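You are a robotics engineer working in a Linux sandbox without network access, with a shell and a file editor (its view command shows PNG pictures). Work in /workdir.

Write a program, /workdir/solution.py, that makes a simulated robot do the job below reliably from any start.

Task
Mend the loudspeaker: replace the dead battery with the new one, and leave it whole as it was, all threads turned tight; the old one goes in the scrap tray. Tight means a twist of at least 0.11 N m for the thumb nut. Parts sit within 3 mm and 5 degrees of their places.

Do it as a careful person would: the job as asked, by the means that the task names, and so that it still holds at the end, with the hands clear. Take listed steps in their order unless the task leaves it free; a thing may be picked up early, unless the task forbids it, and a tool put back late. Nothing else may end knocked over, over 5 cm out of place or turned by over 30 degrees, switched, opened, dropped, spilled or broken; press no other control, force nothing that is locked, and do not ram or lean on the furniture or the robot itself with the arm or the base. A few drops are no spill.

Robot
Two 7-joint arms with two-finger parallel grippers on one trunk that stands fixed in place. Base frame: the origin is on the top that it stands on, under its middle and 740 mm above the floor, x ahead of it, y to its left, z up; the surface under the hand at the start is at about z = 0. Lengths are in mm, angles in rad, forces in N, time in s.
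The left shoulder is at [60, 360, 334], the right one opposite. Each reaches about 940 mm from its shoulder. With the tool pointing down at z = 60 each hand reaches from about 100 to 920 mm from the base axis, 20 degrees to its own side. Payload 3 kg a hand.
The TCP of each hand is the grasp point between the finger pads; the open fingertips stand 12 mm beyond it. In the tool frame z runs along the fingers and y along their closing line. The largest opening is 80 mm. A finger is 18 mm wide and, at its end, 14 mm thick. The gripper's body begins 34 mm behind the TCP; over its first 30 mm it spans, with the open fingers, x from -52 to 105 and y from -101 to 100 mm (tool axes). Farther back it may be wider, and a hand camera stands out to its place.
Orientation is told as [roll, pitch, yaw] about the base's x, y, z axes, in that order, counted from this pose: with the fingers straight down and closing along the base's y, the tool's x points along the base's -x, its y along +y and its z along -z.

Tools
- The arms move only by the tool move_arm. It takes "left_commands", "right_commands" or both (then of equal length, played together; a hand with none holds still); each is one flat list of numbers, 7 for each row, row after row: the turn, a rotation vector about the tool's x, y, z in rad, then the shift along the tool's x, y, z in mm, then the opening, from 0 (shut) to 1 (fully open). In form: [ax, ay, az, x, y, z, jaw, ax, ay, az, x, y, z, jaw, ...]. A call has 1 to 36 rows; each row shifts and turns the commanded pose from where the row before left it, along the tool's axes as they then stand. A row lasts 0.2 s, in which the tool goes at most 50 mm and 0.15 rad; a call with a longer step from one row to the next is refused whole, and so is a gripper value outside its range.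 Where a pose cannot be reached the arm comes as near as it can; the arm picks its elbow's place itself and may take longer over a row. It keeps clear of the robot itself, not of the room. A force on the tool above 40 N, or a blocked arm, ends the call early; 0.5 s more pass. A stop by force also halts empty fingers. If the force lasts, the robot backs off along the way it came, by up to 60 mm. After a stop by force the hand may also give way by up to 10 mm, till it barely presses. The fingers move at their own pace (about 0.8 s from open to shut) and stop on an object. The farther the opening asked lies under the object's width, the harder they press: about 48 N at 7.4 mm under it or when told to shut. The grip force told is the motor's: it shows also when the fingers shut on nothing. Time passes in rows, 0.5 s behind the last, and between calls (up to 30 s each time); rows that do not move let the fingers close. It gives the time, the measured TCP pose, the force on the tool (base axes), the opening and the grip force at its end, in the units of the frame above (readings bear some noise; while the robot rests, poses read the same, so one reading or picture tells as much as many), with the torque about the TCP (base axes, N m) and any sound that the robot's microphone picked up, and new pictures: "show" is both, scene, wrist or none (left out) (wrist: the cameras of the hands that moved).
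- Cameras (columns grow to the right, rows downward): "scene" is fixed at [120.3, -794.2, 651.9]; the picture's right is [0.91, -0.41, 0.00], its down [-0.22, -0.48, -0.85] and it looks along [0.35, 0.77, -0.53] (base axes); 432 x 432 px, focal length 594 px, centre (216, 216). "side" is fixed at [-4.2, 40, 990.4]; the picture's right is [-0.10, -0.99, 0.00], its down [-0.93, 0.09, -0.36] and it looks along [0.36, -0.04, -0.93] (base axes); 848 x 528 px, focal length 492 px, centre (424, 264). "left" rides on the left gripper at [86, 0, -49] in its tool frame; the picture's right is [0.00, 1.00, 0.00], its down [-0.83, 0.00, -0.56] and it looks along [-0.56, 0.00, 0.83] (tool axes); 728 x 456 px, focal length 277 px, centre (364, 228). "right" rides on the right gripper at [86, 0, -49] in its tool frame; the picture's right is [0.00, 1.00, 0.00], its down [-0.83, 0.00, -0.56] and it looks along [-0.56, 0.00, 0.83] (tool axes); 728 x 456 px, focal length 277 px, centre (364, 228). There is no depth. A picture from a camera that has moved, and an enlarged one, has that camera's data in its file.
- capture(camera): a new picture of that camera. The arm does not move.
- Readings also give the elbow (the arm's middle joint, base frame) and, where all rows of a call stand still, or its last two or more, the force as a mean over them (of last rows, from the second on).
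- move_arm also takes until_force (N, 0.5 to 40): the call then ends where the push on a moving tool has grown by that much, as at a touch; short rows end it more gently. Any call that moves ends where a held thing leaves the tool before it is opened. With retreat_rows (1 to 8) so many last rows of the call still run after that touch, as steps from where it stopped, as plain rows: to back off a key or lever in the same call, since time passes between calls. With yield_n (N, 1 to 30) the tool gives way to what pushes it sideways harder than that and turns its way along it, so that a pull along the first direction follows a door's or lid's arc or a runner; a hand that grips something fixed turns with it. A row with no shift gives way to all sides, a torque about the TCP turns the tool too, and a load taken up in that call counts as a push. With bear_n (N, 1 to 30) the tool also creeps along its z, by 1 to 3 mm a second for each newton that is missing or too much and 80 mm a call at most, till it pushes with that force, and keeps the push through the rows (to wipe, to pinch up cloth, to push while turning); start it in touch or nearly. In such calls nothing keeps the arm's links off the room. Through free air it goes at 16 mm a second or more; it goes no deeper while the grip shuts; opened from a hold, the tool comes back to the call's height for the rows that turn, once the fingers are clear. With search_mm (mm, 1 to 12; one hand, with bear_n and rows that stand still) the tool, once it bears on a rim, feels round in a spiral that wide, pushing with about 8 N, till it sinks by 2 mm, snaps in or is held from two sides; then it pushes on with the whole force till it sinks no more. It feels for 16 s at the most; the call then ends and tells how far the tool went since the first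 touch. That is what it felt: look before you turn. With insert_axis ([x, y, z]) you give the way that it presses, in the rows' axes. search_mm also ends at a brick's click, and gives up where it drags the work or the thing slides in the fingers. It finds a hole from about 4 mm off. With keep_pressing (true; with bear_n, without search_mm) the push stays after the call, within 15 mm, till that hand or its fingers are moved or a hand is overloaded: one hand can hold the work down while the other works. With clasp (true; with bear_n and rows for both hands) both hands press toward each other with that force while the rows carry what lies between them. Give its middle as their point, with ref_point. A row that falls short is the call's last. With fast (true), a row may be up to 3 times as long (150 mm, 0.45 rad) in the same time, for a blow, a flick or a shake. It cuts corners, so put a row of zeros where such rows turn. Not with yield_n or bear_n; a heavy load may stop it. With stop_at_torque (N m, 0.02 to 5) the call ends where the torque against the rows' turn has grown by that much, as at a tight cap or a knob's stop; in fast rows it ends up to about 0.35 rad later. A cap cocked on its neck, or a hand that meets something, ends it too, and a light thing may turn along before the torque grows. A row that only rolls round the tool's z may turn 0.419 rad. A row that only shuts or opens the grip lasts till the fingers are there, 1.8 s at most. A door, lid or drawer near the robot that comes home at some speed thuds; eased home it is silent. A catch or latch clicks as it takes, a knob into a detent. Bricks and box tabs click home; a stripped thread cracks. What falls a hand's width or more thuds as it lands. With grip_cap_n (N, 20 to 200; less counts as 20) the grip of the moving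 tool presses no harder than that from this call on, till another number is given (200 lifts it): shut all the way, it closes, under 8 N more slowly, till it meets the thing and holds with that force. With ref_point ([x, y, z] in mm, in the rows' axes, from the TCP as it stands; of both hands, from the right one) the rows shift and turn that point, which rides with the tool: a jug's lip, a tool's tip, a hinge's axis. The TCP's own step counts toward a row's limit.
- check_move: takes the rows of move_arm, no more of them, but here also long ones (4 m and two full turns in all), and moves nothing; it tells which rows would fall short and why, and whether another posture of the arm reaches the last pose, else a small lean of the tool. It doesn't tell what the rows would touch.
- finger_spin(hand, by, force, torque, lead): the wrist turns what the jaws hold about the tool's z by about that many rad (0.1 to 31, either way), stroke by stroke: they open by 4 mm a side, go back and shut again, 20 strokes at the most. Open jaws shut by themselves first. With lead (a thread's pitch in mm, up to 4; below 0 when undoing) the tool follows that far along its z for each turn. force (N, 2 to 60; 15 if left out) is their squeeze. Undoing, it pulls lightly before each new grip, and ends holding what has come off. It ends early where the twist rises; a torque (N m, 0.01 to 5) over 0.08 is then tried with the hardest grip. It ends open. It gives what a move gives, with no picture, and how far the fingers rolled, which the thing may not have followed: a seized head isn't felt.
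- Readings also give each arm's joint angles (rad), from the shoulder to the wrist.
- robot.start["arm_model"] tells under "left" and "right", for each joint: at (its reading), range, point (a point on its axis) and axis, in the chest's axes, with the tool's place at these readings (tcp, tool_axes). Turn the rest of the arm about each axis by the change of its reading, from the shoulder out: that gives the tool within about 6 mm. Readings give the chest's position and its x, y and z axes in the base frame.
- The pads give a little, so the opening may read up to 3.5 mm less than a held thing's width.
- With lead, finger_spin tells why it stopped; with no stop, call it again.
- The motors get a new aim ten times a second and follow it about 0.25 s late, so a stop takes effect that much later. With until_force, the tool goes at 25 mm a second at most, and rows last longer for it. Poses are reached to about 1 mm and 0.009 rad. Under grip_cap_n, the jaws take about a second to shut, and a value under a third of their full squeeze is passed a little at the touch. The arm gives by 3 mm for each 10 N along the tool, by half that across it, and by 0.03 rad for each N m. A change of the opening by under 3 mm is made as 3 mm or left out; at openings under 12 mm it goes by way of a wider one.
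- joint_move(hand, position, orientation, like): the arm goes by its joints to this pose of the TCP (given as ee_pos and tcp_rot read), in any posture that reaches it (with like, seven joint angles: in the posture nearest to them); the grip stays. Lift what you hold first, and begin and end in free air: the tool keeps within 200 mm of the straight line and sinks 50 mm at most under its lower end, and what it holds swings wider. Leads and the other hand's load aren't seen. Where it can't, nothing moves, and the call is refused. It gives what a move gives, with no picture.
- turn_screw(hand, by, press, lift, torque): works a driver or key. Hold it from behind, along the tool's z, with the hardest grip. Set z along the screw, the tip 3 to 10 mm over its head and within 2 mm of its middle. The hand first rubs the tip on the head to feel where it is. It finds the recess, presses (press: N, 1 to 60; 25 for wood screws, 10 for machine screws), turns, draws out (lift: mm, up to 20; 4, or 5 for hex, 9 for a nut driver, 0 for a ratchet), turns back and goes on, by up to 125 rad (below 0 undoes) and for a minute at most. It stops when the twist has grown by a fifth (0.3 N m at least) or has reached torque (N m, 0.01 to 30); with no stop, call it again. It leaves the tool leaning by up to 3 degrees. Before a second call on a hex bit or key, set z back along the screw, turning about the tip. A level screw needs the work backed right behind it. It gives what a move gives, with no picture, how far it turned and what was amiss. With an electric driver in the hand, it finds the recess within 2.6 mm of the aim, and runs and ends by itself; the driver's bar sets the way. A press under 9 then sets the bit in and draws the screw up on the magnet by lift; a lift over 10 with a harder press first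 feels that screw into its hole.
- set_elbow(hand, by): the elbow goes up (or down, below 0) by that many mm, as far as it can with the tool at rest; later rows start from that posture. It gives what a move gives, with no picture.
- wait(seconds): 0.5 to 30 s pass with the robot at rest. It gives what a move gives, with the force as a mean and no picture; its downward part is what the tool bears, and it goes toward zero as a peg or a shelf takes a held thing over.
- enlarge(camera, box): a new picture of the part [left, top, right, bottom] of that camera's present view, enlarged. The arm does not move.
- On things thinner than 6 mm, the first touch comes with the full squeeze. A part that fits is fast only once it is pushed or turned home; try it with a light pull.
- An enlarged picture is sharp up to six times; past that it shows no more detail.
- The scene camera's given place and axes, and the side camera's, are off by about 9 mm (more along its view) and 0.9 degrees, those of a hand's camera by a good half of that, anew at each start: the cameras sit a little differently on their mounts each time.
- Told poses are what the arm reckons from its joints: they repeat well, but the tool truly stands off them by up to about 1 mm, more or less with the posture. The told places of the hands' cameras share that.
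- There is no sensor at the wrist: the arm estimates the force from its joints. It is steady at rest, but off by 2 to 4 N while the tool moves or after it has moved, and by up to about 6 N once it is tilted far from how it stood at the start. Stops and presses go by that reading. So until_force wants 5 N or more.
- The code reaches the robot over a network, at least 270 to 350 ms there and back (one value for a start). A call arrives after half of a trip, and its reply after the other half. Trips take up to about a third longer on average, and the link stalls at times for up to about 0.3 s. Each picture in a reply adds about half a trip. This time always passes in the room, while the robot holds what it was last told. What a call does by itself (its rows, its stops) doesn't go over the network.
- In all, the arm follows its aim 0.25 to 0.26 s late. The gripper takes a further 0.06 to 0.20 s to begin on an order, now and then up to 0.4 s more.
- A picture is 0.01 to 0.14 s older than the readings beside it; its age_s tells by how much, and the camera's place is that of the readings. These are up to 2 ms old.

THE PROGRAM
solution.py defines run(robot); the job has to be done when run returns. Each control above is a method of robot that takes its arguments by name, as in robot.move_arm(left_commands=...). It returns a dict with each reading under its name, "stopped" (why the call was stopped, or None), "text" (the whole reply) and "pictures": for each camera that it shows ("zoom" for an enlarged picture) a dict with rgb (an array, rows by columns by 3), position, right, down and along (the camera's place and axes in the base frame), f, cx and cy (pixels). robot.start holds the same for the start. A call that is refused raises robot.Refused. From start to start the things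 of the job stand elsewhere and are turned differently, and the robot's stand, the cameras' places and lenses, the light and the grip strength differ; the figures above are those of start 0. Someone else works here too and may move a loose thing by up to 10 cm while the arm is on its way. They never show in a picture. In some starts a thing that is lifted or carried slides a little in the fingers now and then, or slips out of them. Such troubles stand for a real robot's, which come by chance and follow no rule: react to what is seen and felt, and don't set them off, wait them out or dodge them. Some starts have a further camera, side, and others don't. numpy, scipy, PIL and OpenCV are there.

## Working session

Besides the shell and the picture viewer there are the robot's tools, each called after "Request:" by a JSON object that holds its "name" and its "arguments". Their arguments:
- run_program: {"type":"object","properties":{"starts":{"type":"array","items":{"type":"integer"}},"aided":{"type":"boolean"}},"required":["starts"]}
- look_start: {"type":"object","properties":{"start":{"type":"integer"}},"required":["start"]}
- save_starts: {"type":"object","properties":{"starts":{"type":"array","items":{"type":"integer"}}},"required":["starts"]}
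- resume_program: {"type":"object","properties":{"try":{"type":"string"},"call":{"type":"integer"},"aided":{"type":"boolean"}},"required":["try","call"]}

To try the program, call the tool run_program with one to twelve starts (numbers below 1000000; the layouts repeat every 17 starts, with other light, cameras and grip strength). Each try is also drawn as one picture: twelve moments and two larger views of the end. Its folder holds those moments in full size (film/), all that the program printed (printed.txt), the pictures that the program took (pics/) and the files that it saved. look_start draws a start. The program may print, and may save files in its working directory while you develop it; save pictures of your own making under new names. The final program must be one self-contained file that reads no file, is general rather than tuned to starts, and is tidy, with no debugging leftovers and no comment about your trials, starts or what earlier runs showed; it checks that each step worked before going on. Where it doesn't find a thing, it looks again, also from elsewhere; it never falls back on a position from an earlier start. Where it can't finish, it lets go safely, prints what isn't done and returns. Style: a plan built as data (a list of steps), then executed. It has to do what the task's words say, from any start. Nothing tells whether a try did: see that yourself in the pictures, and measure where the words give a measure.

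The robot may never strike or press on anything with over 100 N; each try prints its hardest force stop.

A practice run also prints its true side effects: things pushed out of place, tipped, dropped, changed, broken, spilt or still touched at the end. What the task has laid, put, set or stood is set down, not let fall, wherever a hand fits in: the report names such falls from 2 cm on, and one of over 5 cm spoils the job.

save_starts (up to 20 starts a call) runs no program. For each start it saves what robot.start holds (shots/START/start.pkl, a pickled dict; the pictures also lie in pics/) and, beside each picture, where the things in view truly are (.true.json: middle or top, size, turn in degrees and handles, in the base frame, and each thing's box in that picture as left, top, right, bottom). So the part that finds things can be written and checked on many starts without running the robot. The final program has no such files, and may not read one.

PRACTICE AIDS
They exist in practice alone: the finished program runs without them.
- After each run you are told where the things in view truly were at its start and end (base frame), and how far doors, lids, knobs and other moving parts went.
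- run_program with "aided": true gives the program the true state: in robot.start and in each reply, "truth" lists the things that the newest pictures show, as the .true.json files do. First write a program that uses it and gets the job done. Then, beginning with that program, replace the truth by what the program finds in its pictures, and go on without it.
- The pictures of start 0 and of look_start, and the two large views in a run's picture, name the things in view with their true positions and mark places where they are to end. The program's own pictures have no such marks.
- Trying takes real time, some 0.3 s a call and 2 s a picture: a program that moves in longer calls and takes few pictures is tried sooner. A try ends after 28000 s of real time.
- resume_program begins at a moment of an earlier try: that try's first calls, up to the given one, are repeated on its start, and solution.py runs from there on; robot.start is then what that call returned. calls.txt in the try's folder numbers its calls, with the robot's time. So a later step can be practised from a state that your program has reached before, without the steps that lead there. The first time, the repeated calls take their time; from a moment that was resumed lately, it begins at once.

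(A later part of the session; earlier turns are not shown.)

```bash
cd /workdir; wc -l src/*.py; cat build.sh mk.sh ed.py lg.sh nl.sh; cat src/a_geom.py src/b_fit.py
```

```text
  119 src/a_geom.py
  142 src/b_fit.py
   86 src/c_parts.py
  229 src/d_find.py
  130 src/e_arm.py
  437 src/f_hand.py
  313 src/g_job.py
   59 src/z_debug.py
 1515 total
#!/bin/bash
cd /workdir
if [ "$1" = final ]; then cat src/[a-g]_*.py > solution.py; else cat src/[a-g]_*.py src/z_debug.py > solution.py; fi
python -m pyflakes solution.py 2>/dev/null; python -c "import solution" && wc -l solution.py
#!/bin/bash
cd /workdir; cat src/[a-g]_*.py src/z_debug.py $1 > solution.py; python -c "import solution"
def sub(f,*pairs):
    f='/workdir/src/'+f; s=open(f).read()
    for a,b in zip(pairs[::2],pairs[1::2]):
        assert s.count(a)==1,(s.count(a),a)
        s=s.replace(a,b)
    open(f,'w').write(s)
#!/bin/bash
# lg.sh RUN FROM-PATTERN [lines]
sed -n "/$2/,\$p" /workdir/runs/$1*/out.txt | grep -v "^    [ ~]*[~^]" | sed -E 's/_run>//; s/look_from>look/LF/; s/ Tz[-0-9.]+//; s/ q[-0-9.]+//; s/; the commanded pose.*//' | cut -c1-${4:-190} | head -${3:-80}
#!/bin/bash
# compact recovery log: nl.sh RUN pattern lines
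./lg.sh $1 "$2" 3000 400 | grep "While\|grip \|note\|gap\|==\|lay_aside>look\|tri v.*\|>grasp\|lower (\|turn_over" | sed -E 's/_drop_from>//; s/^#([0-9]+) t[0-9]+ \S*>([a-z_]+>[a-z_]+) /#\1 \2 /; s/ d\[[^]]*\]//; s/stopped in row [0-9]+: //; s/\(\[([^]]*)\], ([-0-9.]+), ([0-9]+), \[[^]]*\]\)/<\1 y\2 t\3>/g; s/\.0\b//g' | cut -c1-${4:-170} | head -${3:-60}
"""Replace the loudspeaker's dead battery with the right arm and its hand camera."""
import contextlib
import math
from collections import namedtuple

import cv2
import numpy as np
from scipy import ndimage
from scipy.optimize import least_squares
from scipy.spatial.transform import Rotation

QUARTER = math.pi / 2
FINGERS_DOWN = np.diag([-1.0, 1.0, -1.0, 1.0])


class Setback(Exception):
    """A step did not work this time."""


# ---------------------------------------------------------------- poses (4 x 4, mm)

def frame(rotation, position):
    result = np.eye(4)
    result[:3, :3], result[:3, 3] = rotation, position
    return result


def nudge(step):
    """The pose that shifts by step[:3] and turns by the rotation vector step[3:]."""
    return frame(cv2.Rodrigues(np.array(step[3:6], float))[0], step[:3])


def step_of(pose):
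    """The opposite of nudge."""
    return np.r_[pose[:3, 3], Rotation.from_matrix(pose[:3, :3]).as_rotvec()]


def size_of(change):
    """A measure in mm for a change of pose; a turn counts as seen 25 mm from its axis."""
    return float(np.linalg.norm(step_of(change) * [1, 1, 1, 25, 25, 25]))


def flat(x=0.0, y=0.0, z=0.0, yaw=0.0):
    return nudge([x, y, z, 0, 0, yaw])


def hand_pose(x, y, z, yaw, pitch=0.0):
    """Fingers down; a positive pitch lifts the camera's side."""
    return flat(x, y, z, yaw) @ nudge([0, 0, 0, 0, pitch, 0]) @ FINGERS_DOWN


def inverse(pose):
    return frame(pose[:3, :3].T, -pose[:3, :3].T @ pose[:3, 3])


def carry(pose, points):
    return points @ pose[:3, :3].T + pose[:3, 3]


def raised(pose, height):
    return flat(z=height) @ pose


def wrap(angle, period=2 * math.pi):
    return (angle + period / 2) % period - period / 2


def yaw_of(pose):
    return math.atan2(pose[1, 0] - pose[0, 1], pose[0, 0] + pose[1, 1])


def tilt_of(pose):
    return math.acos(np.clip(pose[2, 2], -1, 1))


def levelled(pose, z):
    return flat(pose[0, 3], pose[1, 3], z, math.atan2(pose[1, 0], pose[0, 0]))


def lies_flat(pose):
    """Whether a part lies upright on the table."""
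    return tilt_of(pose) < .01 and abs(pose[2, 3]) < .2


def rolled(quarters):
    """So many quarter turns about the x axis."""
    return nudge([0, 0, 0, quarters * QUARTER, 0, 0])


def side_of(pose):
    """By how many quarter turns a part is rolled over."""
    return round(math.atan2(pose[2, 1], pose[2, 2]) / QUARTER) % 4


def apart(one, other):
    """The level distance between two poses."""
    return float(np.linalg.norm(one[:2, 3] - other[:2, 3]))


def outline(length, width, radius, z, x=0.0):
    """The corner points of a level rounded rectangle, counter-clockwise."""
    points = []
    for corner, (sx, sy) in enumerate([(1, 1), (-1, 1), (-1, -1), (1, -1)]):
        for angle in np.linspace(0, QUARTER, 9) + corner * QUARTER:
            points.append([x + sx * (length / 2 - radius) + radius * math.cos(angle),
                           sy * (width / 2 - radius) + radius * math.sin(angle), z])
    return np.array(points)


def circle(diameter, z, x=0.0):
    return outline(diameter, diameter, diameter / 2, z, x)


def block(length, width, radius, low, high, bevel=0.0, foot_bevel=0.0):
    """The corner points of a rounded block whose top and bottom edges may be bevelled."""
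    layers = [(foot_bevel, low), (0, low + foot_bevel), (0, high - bevel), (bevel, high)]
    return np.vstack([outline(length - 2 * inset, width - 2 * inset, max(radius - inset, 0), z) for inset, z in layers])


# ---------------------------------------------------------------- pictures

GAMMA = 2.2

# A colour is a list of soft limits (weights of log red, green and blue; threshold; softness),
# in a picture that is scaled so that the table top is neutral.
REDNESS, GREENNESS, BLUENESS = np.array([[1, -1, 0], [-.5, 1, -.5], [0, -1, 1]])
YELLOWNESS, BRIGHTNESS = np.array([[.5, .5, -1], [1 / 3] * 3])
RED = [(REDNESS, .27, .15), (BLUENESS, -.25, .15)]
GREEN = [(-REDNESS, .17, .1), (GREENNESS, .1, .08)]
BLUE = [(BLUENESS - REDNESS, .5, .15), (BLUENESS, .15, .1)]
YELLOW = [(YELLOWNESS, .5, .3), (-REDNESS, -.55, .2)]
BRASS = [(YELLOWNESS + .15 * BRIGHTNESS, .27, .17), (-REDNESS, -.55, .2)]
BLACK = [(-BRIGHTNESS, .85, .3), (REDNESS, -.35, .2), (-REDNESS, -.35, .2)]
DARK = [(-BRIGHTNESS, 1.4, .4)]
NOT_BLUE = [(REDNESS - BLUENESS, -.7, .25)]
GREY = [(-YELLOWNESS, .13, .08), (YELLOWNESS, -.55, .15), (BRIGHTNESS, -.95, .25), (REDNESS, -.3, .15)]

# An edge is the convex outline of some points as a camera sees it, with a colour on its inner side.
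# face is 1 for an edge on a part's top, -1 for one on its underside, 0 for the part's own outline.
Edge = namedtuple("Edge", "points colour face", defaults=[0])


def likeness(scaled, colour):
    """How much each pixel has the colour, from 0 to 1."""
    logs = np.log(scaled)
    return np.clip(np.min([.5 + (logs @ weights - level) / (2 * soft) for weights, level, soft in colour], 0), 0, 1)


class View:
    """A picture of the hand camera, and the pose of the tool when it was taken."""

    def __init__(self, picture, tool, eye):
        self.tool, self.eye = tool, eye
        self.focal, self.centre = picture["f"], np.array([picture["cx"], picture["cy"]]) - .5
        light = ((picture["rgb"] + 8.0) / (eye.table_colour + 8)).astype(np.float32) ** GAMMA
        self.scaled = cv2.GaussianBlur(light, (0, 0), .6) ** (1 / GAMMA)
        self.size = np.array(self.scaled.shape[1::-1])

    @property
    def camera(self):
        return self.tool @ self.eye.mount

    def project(self, points, camera=None):
        seen = carry(inverse(self.camera if camera is None else camera), points)
        return seen[:, :2] / np.maximum(seen[:, 2:], 5) * self.focal + self.centre

    def on_level(self, pixels, z):
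        """Where the rays through these pixels meet the height z."""
        camera = self.camera
        rays = np.c_[(np.asarray(pixels, float) - self.centre) / self.focal, np.ones(len(pixels))] @ camera[:3, :3].T
        return camera[:3, 3] + rays * ((z - camera[2, 3]) / np.minimum(rays[:, 2], -.05))[:, None]

    def shows(self, pixels, border=0):
        return np.all((pixels >= border) & (pixels <= self.size - 1 - border), axis=-1)

    def sample(self, pixels):
        return cv2.remap(self.scaled, pixels.astype(np.float32), None, cv2.INTER_LINEAR,
                         borderMode=cv2.BORDER_REPLICATE)

    def silhouette(self, points, margin=0):
        mask = np.zeros(self.scaled.shape[:2], np.uint8)
        hull = cv2.convexHull(np.clip(self.project(points), -5000, 5000).round().astype(np.int32))
        cv2.fillConvexPoly(mask, hull, 1)
        if margin:
            cv2.polylines(mask, [hull], True, 1, 2 * margin)
        return mask > 0

    def trace(self, edge, pose, reach):
        """Model points along an edge, with the picture's nearest matching edge points.

        Gives the model points, the edge's normals, the pixels found, and which were found."""
        corners = self.project(carry(pose, edge.points))
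        order = cv2.convexHull(corners.astype(np.float32), returnPoints=False).ravel()
        sides = corners[np.roll(order, -1)] - corners[order]
        lengths = np.linalg.norm(sides, axis=1) + 1e-9
        ends = np.cumsum(lengths)
        along = (np.arange(count := int(np.clip(ends[-1] / 3, 24, 240))) + .5) * ends[-1] / count
        side = np.searchsorted(ends, along)
        share = ((ends[side] - along) / lengths[side])[:, None]
        points = edge.points[order[side]] * share + edge.points[np.roll(order, -1)[side]] * (1 - share)
        pixels = self.project(carry(pose, points))
        normals = (sides / lengths[:, None])[side][:, ::-1] * [1, -1]
        ray = (inverse(pose) @ self.camera)[:3, 3] - edge.points.mean(0)
        inside = self.shows(pixels, 4) & (not edge.face or edge.face * ray[2] > .3 * np.linalg.norm(ray))
        if not inside.any():
            return points[:0], normals[:0], pixels[:0], inside[:0]
        points, pixels, normals = points[inside], pixels[inside], normals[inside]

        offsets = np.arange(-reach - 4, reach + 4.1, .5)
        profile = self.sample(pixels[:, None] + normals[:, None] * offsets[:, None])
        drop = ndimage.correlate1d(likeness(profile, edge.colour), [.2] * 5 + [0] + [-.2] * 5, axis=1, mode="nearest")
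        drop[:, np.abs(offsets) > reach] = 0
        best = np.argmax(drop - .15 * np.abs(offsets) / reach, axis=1)
        rows, light = np.arange(len(best)), profile ** GAMMA
        found = drop[rows, best] > .35
        change = light[rows, np.minimum(best + 4, len(offsets) - 1)] - light[rows, np.maximum(best - 3, 0)]
        steepness = np.maximum(np.einsum("nsc,nc->ns", np.gradient(light, axis=1), change), 1e-7) ** 2
        offset = offsets[best]
        for _ in range(3):
            weight = steepness * np.exp(-.5 * ((offsets - offset[:, None]) / 1.2) ** 2)
            offset = weight @ offsets / weight.sum(1)
        return points, normals, pixels + normals * offset[:, None], found


def align(sightings, spread, reaches):
    """Finds the parameters that lay model edges on the pictures' edges.

    A sighting is (view, edges, placing); placing(parameters) gives the part's pose and the camera's mount.
    spread is how far each parameter may lie from zero. Gives the parameters and the share of the edges
    in view that agree with the pictures."""
    spread = np.array(spread, float)
    values, agreement = np.zeros(len(spread)), 0.0
    for reach in reaches:
        matches, total = [], 0
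        for view, edges, placing in sightings:
            pose, mount = placing(values)
            as_seen = view.camera @ inverse(view.tool @ mount) @ pose
            points, normals, pixels, found = map(np.concatenate, zip(*[view.trace(e, as_seen, reach) for e in edges]))
            matches.append((view, placing, points[found], normals[found], pixels[found]))
            total += len(found)

        def misses(trial):
            result = []
            for view, placing, points, normals, pixels in matches:
                pose, mount = placing(trial)
                result.append(np.sum((view.project(carry(pose, points), view.tool @ mount) - pixels) * normals, 1))
            return np.concatenate(result)

        if len(misses(values)) < 12:
            return values, 0.0
        tolerance = max(.5, reach / 6)
        for turn in range(5):
            miss = misses(values)
            slope = np.array([misses(values + d) - miss for d in np.diag(spread) * 1e-3]).T * 1e3
            weight = 1 / (1 + (miss / (tolerance * (3 if turn == 0 else 1))) ** 2) / (2 * tolerance) ** 2
            values = values - spread * np.linalg.solve(slope.T * weight @ slope + np.eye(len(spread)),
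                                                       slope.T * weight @ miss + values / spread)
        agreement = np.sum(np.abs(misses(values)) < .45 * reach) / max(total, 24)
    return values, float(agreement)
```

```bash
cd /workdir; cat src/c_parts.py src/d_find.py
```

```text
# ---------------------------------------------------------------- the parts

# pose: the hand in the part's frame. width: between the pads. side: the side that the part has to lie on.
# suits: whether the part can be fitted from this grip or, from another side, turned toward upright.
Grip = namedtuple("Grip", "pose width side suits")


class Part:
    """Its frame lies in the middle of its underside, x along its length; the speaker's lies on the table.

    seat is its place in the speaker's frame, entry the height of its underside where it first meets the speaker."""

    def __init__(self, name, size, edges, seat=None, entry=0.0, grips=()):
        self.name, self.size, self.edges, self.seat, self.entry = name, size, edges, seat, entry
        low, high = edges[0].points[:, 2].min(), edges[0].points[:, 2].max()
        self.middle, self.section = flat(z=(low + high) / 2), (size[1], high - low)
        self.thin = high - low < size[1] / 5
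        shifts = [0, *np.outer([size[0] / 4, size[0] / 2 - 10], [-1, 1]).ravel()] if size[0] > size[1] else [0]
        self.grips = [*grips, *[self.spare_grip(side, shift, pitch, flip) for side in range(4)
                                for pitch in (0, -.3, .3, .6) for flip in (0, math.pi) for shift in shifts]]

    def look_alikes(self, pose):
        """The pose, and the three others that give the same outline."""
        return [pose @ self.middle @ flat(yaw=yaw) @ rolled(roll) @ inverse(self.middle)
                for roll in (0, 2) for yaw in (0, math.pi)]

    def on_table(self, turned):
        """Its pose when it is turned like that and touches the table at the origin."""
        turn = frame(turned[:3, :3], (0, 0, 0)) @ inverse(self.middle)
        return raised(turn, -carry(turn, body_of(self.size))[:, 2].min())

    def rest(self, side):
        return self.on_table(rolled(side))

    def spare_grip(self, side, shift, pitch=0.0, flip=0.0):
        """A grip across the part as it lies on that side."""
        width, height = self.section[::-1] if side % 2 else self.section
        above = height / 2 - np.clip(height - 1.5, 4.5, 20) + 12 * math.cos(pitch) + 9 * math.sin(abs(pitch))
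        pose = self.middle @ rolled(-side) @ flat(yaw=flip) @ hand_pose(shift, 0, above, 0, pitch)
        return Grip(pose, width, side, side > 0 and pitch <= 0 and self.size[0] / 2 - shift > 36)


def grips_across(width, yaw, height, shifts=(0,), pitches=(0, .3), suits=True):
    """The ways to grip an upright part across one width: the plain ones first, then turned round and leaning."""
    return [Grip(flat(yaw=yaw + flip) @ hand_pose(shift, 0, height, 0, pitch), width, 0, suits and not (flip or pitch))
            for pitch in pitches for flip in (0, math.pi) for shift in shifts]


def body_of(size):
    return block(size[0], size[1], size[0] / 2 if size[0] == size[1] else min(size[1] / 5, 10), 0, size[2])


STUD_X, STUD_TOP, TRAY_FLOOR = 58.0, 53.0, 4.0
THREAD_LEAD, THREAD_TURN, NUT_ON_STUD = .8 / math.tau, 38.0, 51.4  # mm for each rad; rad; mm
JIG_SIZES, SPEAKER_SIZE = [(190, 84, 2), (160, 68, 8)], (150, 58, 61)
CELL = block(49.6, 33.4, 1.5, 0, 10, 1, 1)
CELL_GRIPS = (grips_across(34, math.pi, 17.3, (0, -12, 12), (0, .3, -.3, .6))
              + grips_across(50, QUARTER, 17.3, (0, -7, 7), (0, .3, -.3, .6), suits=False))
NUT_TURNS = sorted(np.arange(-5, 7) * math.pi / 6, key=abs)
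NUT_GRIPS = ([Grip(hand_pose(0, 0, height, math.pi + turn, pitch), 17.5, 0, not pitch)
              for pitch, height in ((0, 14.3), (.3, 16)) for turn in NUT_TURNS]
             + [Grip(rolled(-side) @ hand_pose(0, -4.75 * (2 - side), 0, side * QUARTER + flip, pitch) @ flat(z=-10),
                     17.5, side, not flip) for side in (1, 3) for pitch in (0, -.3) for flip in (0, math.pi)]
             + [Grip(rolled(2) @ hand_pose(0, 0, -4.75, turn, -.42) @ flat(-2.5, 0, -11.7), 17.5, 2, True)
                for turn in NUT_TURNS])
NUT_TIPPING = .82  # the hand's pitch in setting down a nut that is not upright: the camera's side of it comes up
BORES = [Edge(circle(5.8, 9.5), DARK, 1), Edge(circle(6.2, 0), DARK, -1)]
CONES = [Edge(np.vstack([circle(41, 15.6, x), circle(40, 16.6, x)]), BLACK, 1) for x in (-26, 26)]

COVER = Part("cover", (150, 58, 41), [Edge(block(149.75, 57.75, 11.8, -.3, 40.75, 1), RED)],
             flat(z=19), 56, grips_across(58, math.pi, 26))
NUTS = [Part(name, (18, 18, 9.5), [Edge(block(17.6, 17.6, 8.8, 0, 9.5, .6, .6), BRASS)] + BORES,
             flat(x, 0, 46.7), STUD_TOP, NUT_GRIPS)
        for name, x in (("right nut", STUD_X), ("left nut", -STUD_X))]
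PLATE = Part("driver plate", (136, 46, 16), [Edge(block(136, 46, 8.1, 11, 15.7, .4), GREY)] + CONES,
             flat(z=30.8), STUD_TOP - 11, grips_across(46, math.pi, 21))
BOARD = Part("board", (132, 44, 9), [Edge(block(132, 44, 4, 0, 1.6), GREEN)],
             flat(z=29), STUD_TOP, grips_across(12, QUARTER, 15))
DEAD_CELL = Part("dead battery", (50, 34, 10), [Edge(CELL, GREY), Edge(block(50, 34, 1.5, 8.7, 10, 1), GREY, 1)],
                 flat(z=18), 23, CELL_GRIPS)
NEW_CELL = Part("new battery", (50, 34, 10), [Edge(CELL, BLUE)], flat(z=18), 23, CELL_GRIPS)
SHELL = Part("shell", (150, 58, 20), [Edge(np.vstack([block(150, 58, 12, 4, 16), outline(146, 54, 10, 19)]), NOT_BLUE)],
             flat(z=3))
TRAY = Part("scrap tray", (120, 100, 24), [Edge(block(117, 97, 8, 0, 24), YELLOW)])


# ---------------------------------------------------------------- finding things

CELL_MM = 2.5
GROUND = np.stack(np.meshgrid(np.arange(0, 760, CELL_MM), np.arange(-620, 720, CELL_MM), indexing="ij"), -1)

# How far a pose may be off (three shifts, three turns): lying level or anyhow; slid or twisted between the fingers.
LEVEL_SPREAD, LOOSE_SPREAD = (6, 6, .01, 1e-4, 1e-4, .1), (15, 15, 15, .4, .4, .3)
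SLIDE_SPREAD, TWIST_SPREAD = (.3, .3, 4, .005, .005, .005), (4, 1, 4, .02, .1, .02)
# How far from the model an edge is looked for, round by round (px).
NEAR, FAR, VERY_FAR = (14, 6, 3, 3), (30, 14, 6, 3, 3), (50, 30, 14, 6, 3, 3)


class Eye:
    """What is known about the hand camera: its pose on the tool and the table's colour in its pictures."""

    def __init__(self, picture, tool):
        axes = np.c_[picture["right"], picture["down"], picture["along"]]
        self.mount = inverse(tool) @ frame(Rotation.from_matrix(axes).as_matrix(), picture["position"])
        self.table_colour = np.full(3, 128.0)

    def learn_table(self, view):
        near = GROUND[(np.abs(GROUND[..., 0] - 270) < 140) & (np.abs(GROUND[..., 1] - 50) < 280)][::7]
        pixels = view.project(np.c_[near, np.zeros(len(near))])
        shade = np.median(view.sample(pixels[view.shows(pixels)][None])[0], axis=0)
        self.table_colour = (self.table_colour + 8) * shade - 8
        view.scaled /= shade

    def calibrate(self, views, cover):
        """Corrects the mount from several views of the closed speaker; gives the cover's pose, or None."""
        def placing(values):
            return cover @ flat(values[6], values[7], 0, values[8]), self.mount @ nudge(values[:6])

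        values, agreement = align([(view, COVER.edges, placing) for view in views],
                                  [10] * 3 + [.01] * 3 + [15, 15, .05], VERY_FAR)
        if agreement < .7:
            return None
        cover, self.mount = placing(values)
        return cover


def refine(views, part, pose, spread=LEVEL_SPREAD, reaches=NEAR, axes=None):
    """The part's pose near the given one, and how well it agrees with the pictures."""
    axes = flat(*(pose @ part.middle)[:3, 3]) if axes is None else axes

    def placing(values):
        return axes @ nudge(values) @ inverse(axes) @ pose, views[0].eye.mount

    values, agreement = align([(view, part.edges, placing) for view in views], spread, reaches)
    return placing(values)[0], agreement


def bare_table(view):
    """The pixels that show the table top."""
    logs = cv2.GaussianBlur(np.log(view.scaled), (0, 0), 1.2)
    plain = ((logs @ YELLOWNESS > -.06) & (logs @ YELLOWNESS < .16)
             & (np.abs(logs @ REDNESS) < .09) & (logs @ BRIGHTNESS > -.9))
    labels, count = ndimage.label(ndimage.binary_opening(plain, iterations=2))
    areas = np.bincount(labels.ravel(), minlength=count + 1)
    areas[0] = 0
    return areas[labels] > 4000


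def overhead(view, z):
    """The picture as a map of the ground grid at height z, and the cells that it covers."""
    pixels = view.project(np.c_[GROUND.reshape(-1, 2), np.full(GROUND[..., 0].size, z)]).reshape(GROUND.shape)
    return pixels, view.shows(pixels)


def stencil(points, gap):
    """A filter that answers to a colour just inside the points' outline, and to other colours outside."""
    corners = points[:, 1::-1] / CELL_MM
    half = int(np.abs(corners).max() + gap / CELL_MM + 5)
    inside = np.zeros((2 * half + 1,) * 2, np.uint8)
    cv2.fillConvexPoly(inside, cv2.convexHull(((corners + half) * 16).round().astype(np.int32)), 1, shift=4)
    depth = (ndimage.distance_transform_edt(inside) - ndimage.distance_transform_edt(1 - inside)) * CELL_MM
    inner, outer = (depth > 0) & (depth < 11), (depth < -gap) & (depth > -gap - 7)
    return (inner / inner.sum() - outer / outer.sum()).astype(np.float32)


def candidates(view, part, rest):
    """Rough poses, with their scores, at which the part's colours show if it lies as in rest; the best first."""
    middle = (rest @ part.middle)[2, 3]
    pixels, covered = overhead(view, middle)
    patch, gap = view.sample(pixels), .3 * part.middle[2, 3] + 2
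    edges = [edge for edge in part.edges if not edge.face or edge.face * rest[2, 2] > .5 and edge.colour is not DARK]
    colours = [(likeness(patch, edge.colour) * covered).astype(np.float32) for edge in edges]
    yaws = np.arange(0, math.pi, math.pi / 18) if part.size[0] > part.size[1] or side_of(rest) % 2 else [0.0]
    poses = [flat(yaw=yaw) @ rest for yaw in yaws]
    scores = np.array([np.mean([cv2.filter2D(colour, -1, stencil(carry(pose, edge.points), gap))
                                for edge, colour in zip(edges, colours)], 0) for pose in poses])
    best = scores.max(0)
    peaks = np.argwhere((best == ndimage.maximum_filter(best, int(part.size[1] / CELL_MM))) & (best > .25))
    return [(flat(*GROUND[row, column]) @ poses[scores[:, row, column].argmax()], best[row, column])
            for row, column in sorted(peaks, key=lambda peak: -best[tuple(peak)])]


def search(view, part, z=0.0):
    """The poses at which the part shows lying flat at height z with bare table round it, the best first."""
    table, found = ndimage.binary_fill_holes(bare_table(view)), []
    for rough, score in candidates(view, part, flat(z=z))[:10]:
        pose, agreement = refine([view], part, rough, reaches=(10, 6, 5))
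        body = carry(pose, body_of(part.size))
        surround = view.silhouette(body, 8) & ~view.silhouette(body, 4)
        if agreement > .5 and surround.any() and table[surround].mean() > .3:
            found.append((agreement * score, pose))
    return [pose for _, pose in sorted(found, key=lambda entry: -entry[0])]


def triangulate(views, part, doubt, least):
    """The poses of a part that may lie anyhow and on anything, the best first.

    A pose counts by its agreement with the pictures less its doubt, which has to come to least or more."""
    def ranked(entries, floor):
        entries = [(score - doubt(pose), pose) for pose, score in entries]
        return [pose for score, pose in sorted(entries, key=lambda entry: -entry[0]) if score > floor]

    def fitted(poses):
        return [refine(views, part, pose, LOOSE_SPREAD, (30, 20, 14, 6, 4)) for pose in poses]

    rests = [raised(part.rest(side), z) for side in (0, 2 if part.thin else 1) for z in (0, 25, 50)]
    fits = fitted([pose for view in views for rest in rests for pose in ranked(candidates(view, part, rest), 0)[:3]])
    for best in ranked(fits, 0)[:part in NUTS]:
        turns = [flat()] + [flat(yaw=yaw) @ rolled(1) for yaw in np.arange(6) * math.pi / 6]
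        fits += fitted([flat(*(best @ part.middle)[:3, 3]) @ turn @ inverse(part.middle) for turn in turns])
    poses = ranked(fits, least)
    return [pose for number, pose in enumerate(poses) if all(apart(pose, other) > 25 for other in poses[:number])]


def face_of(view, part, pose):
    """The pattern on a part's top, in the part's own frame and without the shading."""
    x, y = np.meshgrid(*[np.linspace(-1, 1, int(1.5 * size)) * (size / 2 - 3) for size in part.size[:2]])
    points = carry(pose, np.c_[x.ravel(), y.ravel(), np.full(x.size, part.edges[0].points[:, 2].max())])
    face = np.log(view.sample(view.project(points).reshape(*x.shape, 2)))
    return cv2.GaussianBlur(face, (0, 0), .8) - cv2.GaussianBlur(face, (0, 0), 8)


def label_side(face):
    """Above 0 where a battery's long line of print lies on the -y side, below 0 on the other."""
    x, y = np.meshgrid(np.linspace(-1, 1, face.shape[1]), np.linspace(-1, 1, face.shape[0]))
    ink = np.sum(face ** 2, axis=2) * x ** 2 * (np.abs(y) < .85)
    return float(-np.sum(ink * np.sign(y)) / np.sum(ink))


def resemblance(views, part, pose, face):
    """How much the part's top looks like the known face; a middling value where no picture shows that top."""
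    rays = [(inverse(pose @ flat(z=part.size[2])) @ view.camera)[:3, 3] for view in views]
    return max([cv2.matchTemplate(face_of(view, part, pose), face[3:-3, 3:-3], cv2.TM_CCOEFF_NORMED).max()
                for view, ray in zip(views, rays) if ray[2] > .35 * np.linalg.norm(ray)], default=.35)


# ---------------------------------------------------------------- room to move

TALLEST, FINGERTIP = 290.0, 12.0
ROBOT_FOOTPRINTS = [(flat(), (104, 104, 60)), (flat(), (146, 62, 103)),
                    *[(flat(20, y), (240, 200, 70)) for y in (-360, 360)],
                    *[(flat(60, y), (160, 160, 400)) for y in (-360, 360)]]


def cells_of(points):
    index = np.rint((points[..., :2] - GROUND[0, 0]) / CELL_MM).astype(int)
    return np.clip(index[..., 0], 0, GROUND.shape[0] - 1), np.clip(index[..., 1], 0, GROUND.shape[1] - 1)


def stamp(heights, pose, size):
    corners = carry(pose, body_of(size))
    mask = np.zeros(heights.shape, np.uint8)
    cv2.fillConvexPoly(mask, cv2.convexHull(np.c_[cells_of(corners)[::-1]].astype(np.int32)), 1)
    np.maximum(heights, mask * corners[:, 2].max(), out=heights)


def carve(views, known):
    """The greatest height that unknown things can have on each cell, given the table that the views show."""
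    heights = np.full(GROUND.shape[:2], TALLEST, np.float32)
    for view in views:
        clear = bare_table(view)
        for pose, size in known:
            clear |= view.silhouette(carry(pose, body_of(size)), 5)
        clear = (~ndimage.binary_opening(~clear, iterations=2, border_value=1)).astype(np.uint8)
        for z in np.arange(0.0, TALLEST, 8):
            pixels, covered = overhead(view, z)
            heights[(cv2.remap(clear, pixels.astype(np.float32), None, cv2.INTER_NEAREST) > 0)
                    & covered & (heights > z)] = z
    beyond = GROUND[:, 0, 0] > 400
    overhang = np.maximum.accumulate(heights[beyond], 0)
    heights[beyond] = np.where(overhang > 100, overhang, heights[beyond])
    for pose, size in ROBOT_FOOTPRINTS:
        stamp(heights, pose, size)
    return heights


def mesh(x_low, x_high, y_low, y_high, z):
    x, y = np.meshgrid(np.linspace(x_low, x_high, int((x_high - x_low) / 12) + 2),
                       np.linspace(y_low, y_high, int((y_high - y_low) / 12) + 2))
    return np.c_[x.ravel(), y.ravel(), np.full(x.size, z)]


def underside(part, z=0.0):
    return mesh(-part.size[0] / 2, part.size[0] / 2, -part.size[1] / 2, part.size[1] / 2, z)


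def gripper_points(opening):
    """Points on the underside of the gripper, in the tool frame."""
    finger = np.vstack([mesh(-9, 9, opening / 2, opening / 2 + 14, FINGERTIP),
                        mesh(-10, 10, opening / 2 + 20, opening / 2 + 27, -10)])
    return np.vstack([finger, finger * [1, -1, 1], mesh(-30, 30, -101, 101, -34), mesh(40, 105, -26, 26, -34),
                      mesh(-52, -45, -40, 40, -45), circle(130, -130)[::3], circle(150, -220)[::3]])


class Room:
    """A map of heights, and what fits above it."""

    def __init__(self, heights):
        self.heights, self.widened = heights, {}

    def fits(self, poses, points, margin):
        """For each of the poses, whether the points stay off everything when that is widened by the margin."""
        if margin not in self.widened:
            disc = cv2.getStructuringElement(cv2.MORPH_ELLIPSE, (2 * round(abs(margin) / CELL_MM) + 1,) * 2)
            self.widened[margin] = (cv2.dilate if margin > 0 else cv2.erode)(self.heights, disc)
        poses = np.asarray(poses)
        placed = points @ poses[:, :3, :3].transpose(0, 2, 1) + poses[:, None, :3, 3]
        below = self.widened[margin][cells_of(placed)]
        return np.all((below == 0) | (placed[..., 2] > below + 2), axis=1)

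    def cost(self, poses, points, fines):
        """For each of the poses, the sum of the fines for the margins that it does not keep."""
        return sum(fine * ~self.fits(poses, points, margin) for margin, fine in fines.items())
```

```bash
cd /workdir; cat src/e_arm.py
```

```text
# ---------------------------------------------------------------- the arms

SHOULDERS = {"left": np.array([60.0, 360.0, 334.0]), "right": np.array([60.0, -360.0, 334.0])}
WRIST_LENGTH, WRIST_OFFSET = 207.0, 88.0
HAND_ROOM, WRIST_ROOM = 205.0, 165.0  # how far these keep from the other shoulder
WRIST_MIDDLE, WRIST_PLAY = .785, 2.62  # the hand's yaw, counted from the direction in which the arm reaches
PLAIN_POSTURE = [.8, 0, 0, 2.2, 0, 1.2, -.7]
FULLY_OPEN = 80.0


class Arm:
    """One arm. aim is the pose that it has been told to take, tool the one that it reads."""

    def __init__(self, robot, side):
        self.robot, self.side, self.shoulder = robot, side, SHOULDERS[side]
        self.read(robot.start)
        self.aim, self.opening = self.tool, min(self.width, FULLY_OPEN)
        self.least_stretch, self.most_stretch = 230.0, 710.0

    def read(self, reply):
        turn = Rotation.from_euler("xyz", reply[self.side + "_tcp_rot"]).as_matrix()
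        self.tool = frame(turn, reply[self.side + "_ee_pos"]) @ FINGERS_DOWN
        self.width, self.reply = reply[self.side + "_width"], reply

    def middle_yaw(self, pose):
        x, y, _ = pose[:3, 3] - self.shoulder
        return math.atan2(y, x) + WRIST_MIDDLE

    def yaw(self, pose):
        """The hand's yaw, counted within the wrist's range."""
        middle = self.middle_yaw(pose)
        return middle + wrap(yaw_of(pose @ FINGERS_DOWN) - middle)

    def twist(self, pose):
        """How far the wrist is turned from the middle of its range."""
        return abs(self.yaw(pose) - self.middle_yaw(pose))

    def stretch(self, pose):
        """The distance from the shoulder to the wrist."""
        x, y, z = carry(inverse(pose), self.shoulder)
        return math.hypot(math.hypot(x, y) - WRIST_OFFSET, z + WRIST_LENGTH)

    def reaches(self, pose, reserve=0):
        """Whether the arm can take the pose with some mm to spare, clear of the other arm's shoulder."""
        tip, other = pose[:2, 3], self.shoulder[:2] * [1, -1]
        return (self.least_stretch + reserve < self.stretch(pose) < self.most_stretch - reserve
                and math.dist(tip, other) > HAND_ROOM + reserve
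                and math.dist(tip - WRIST_LENGTH * pose[:2, 2], other) > WRIST_ROOM + reserve
                and self.twist(pose) < WRIST_PLAY - reserve / 100)

    def coordinates(self, pose):
        """The hand's position, its yaw, and the lean that is left."""
        yaw = self.yaw(pose)
        return np.r_[pose[:3, 3], yaw, step_of(flat(yaw=-yaw) @ pose @ FINGERS_DOWN)[3:5]]

    def line(self, start, goal, pace=40.0, turn=.14):
        """The poses from start to goal, at most pace mm and turn rad apart."""
        start, goal = self.coordinates(start), self.coordinates(goal)
        change = goal - start
        count = math.ceil(max(np.linalg.norm(change[:3]) / pace, np.linalg.norm(change[3:]) / turn, 1))
        return [flat(*at[:4]) @ nudge([0, 0, 0, at[4], at[5], 0]) @ FINGERS_DOWN
                for at in np.linspace(start, goal, count + 1)[1:]]

    @staticmethod
    def roll(start, angle, rise=0.0, turn=.41):
        """The poses from start on that turn the hand about its own axis, counter-clockwise as seen from above."""
        shares = np.linspace(0, 1, math.ceil(abs(angle) / turn) + 1)
        return [start @ nudge([0, 0, -rise * share, 0, 0, -angle * share]) for share in shares]

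    def follow(self, poses, openings=None, **options):
        """Moves through the poses, one a row. Gives why it stopped, or None if it went all the way."""
        openings = np.broadcast_to(self.opening if openings is None else openings, len(poses))
        for first in range(0, len(poses), 36):
            batch = poses[first:first + 36]
            steps = [step_of(inverse(start) @ end) for start, end in zip([self.aim, *batch], batch)]
            rows = [[*step[3:], *step[:3], opening / FULLY_OPEN] for step, opening in zip(steps, openings[first:])]
            commands = {self.side + "_commands": np.round(rows, 6).ravel().tolist()}
            shown = options.get("show", "none") if first + 36 >= len(poses) else "none"
            reply = self.robot.move_arm(**{**options, **commands, "show": shown})
            self.aim, self.opening = batch[-1], rows[-1][-1] * FULLY_OPEN
            self.read(reply)
            self.catch_up(steps[-1][:3], "bear_n" in options)
            if reply["stopped"]:
                return reply["stopped"]
        return None

    def catch_up(self, heading, crept):
        """Brings the aim into line with what the robot has made of its orders."""
        miss, text = step_of(inverse(self.aim) @ self.tool)[:3], self.reply["text"]
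        if "row's line" in text and heading @ heading > .01:
            self.aim = self.aim @ flat(*heading * (miss @ heading) / (heading @ heading))
        elif self.reply["stopped"]:
            self.aim = self.tool
        elif crept:
            self.aim = self.aim @ flat(*miss)
        elif "out of reach" in text and np.linalg.norm(miss) > 3:
            stretch, self.aim = self.stretch(self.aim), self.tool
            if stretch < self.least_stretch + 20:
                self.least_stretch += 20
            elif stretch > self.most_stretch - 20:
                self.most_stretch -= 20
            raise Setback("a pose was out of reach")

    def settle(self):
        """In free air the reading shows the aim, but for some scatter."""
        miss, scatter = step_of(inverse(self.aim) @ self.tool), np.array([.7] * 3 + [.006] * 3)
        self.aim = self.aim @ nudge(miss - np.clip(miss, -scatter, scatter) * [.7, .7, .7, 1, 1, 1])

    def go(self, poses, openings=None, **options):
        """Moves through the poses where nothing should be in the way."""
        reason = self.follow(poses, openings, **options)
        if reason:
            raise Setback(f"the {self.side} arm was stopped: {reason}")

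    def swing(self, goal, posture):
        """Goes to a pose by the joints, in the posture nearest to the given one."""
        angles = Rotation.from_matrix((goal @ FINGERS_DOWN)[:3, :3]).as_euler("xyz")
        self.read(self.robot.joint_move(hand=self.side, position=goal[:3, 3].tolist(), orientation=angles.tolist(),
                                        like=posture))
        self.aim = self.tool

    def untwist(self):
        """Turning the hand brings the upper arm round little by little. This undoes it, high above the bench."""
        if abs(self.reply[self.side + "_joint angles"][2]) > .5 and self.tool[2, 3] > 250:
            self.swing(self.tool, PLAIN_POSTURE)

    def heard(self, sound):
        return any(line.startswith("heard") and sound in line for line in self.reply["text"].splitlines())
```

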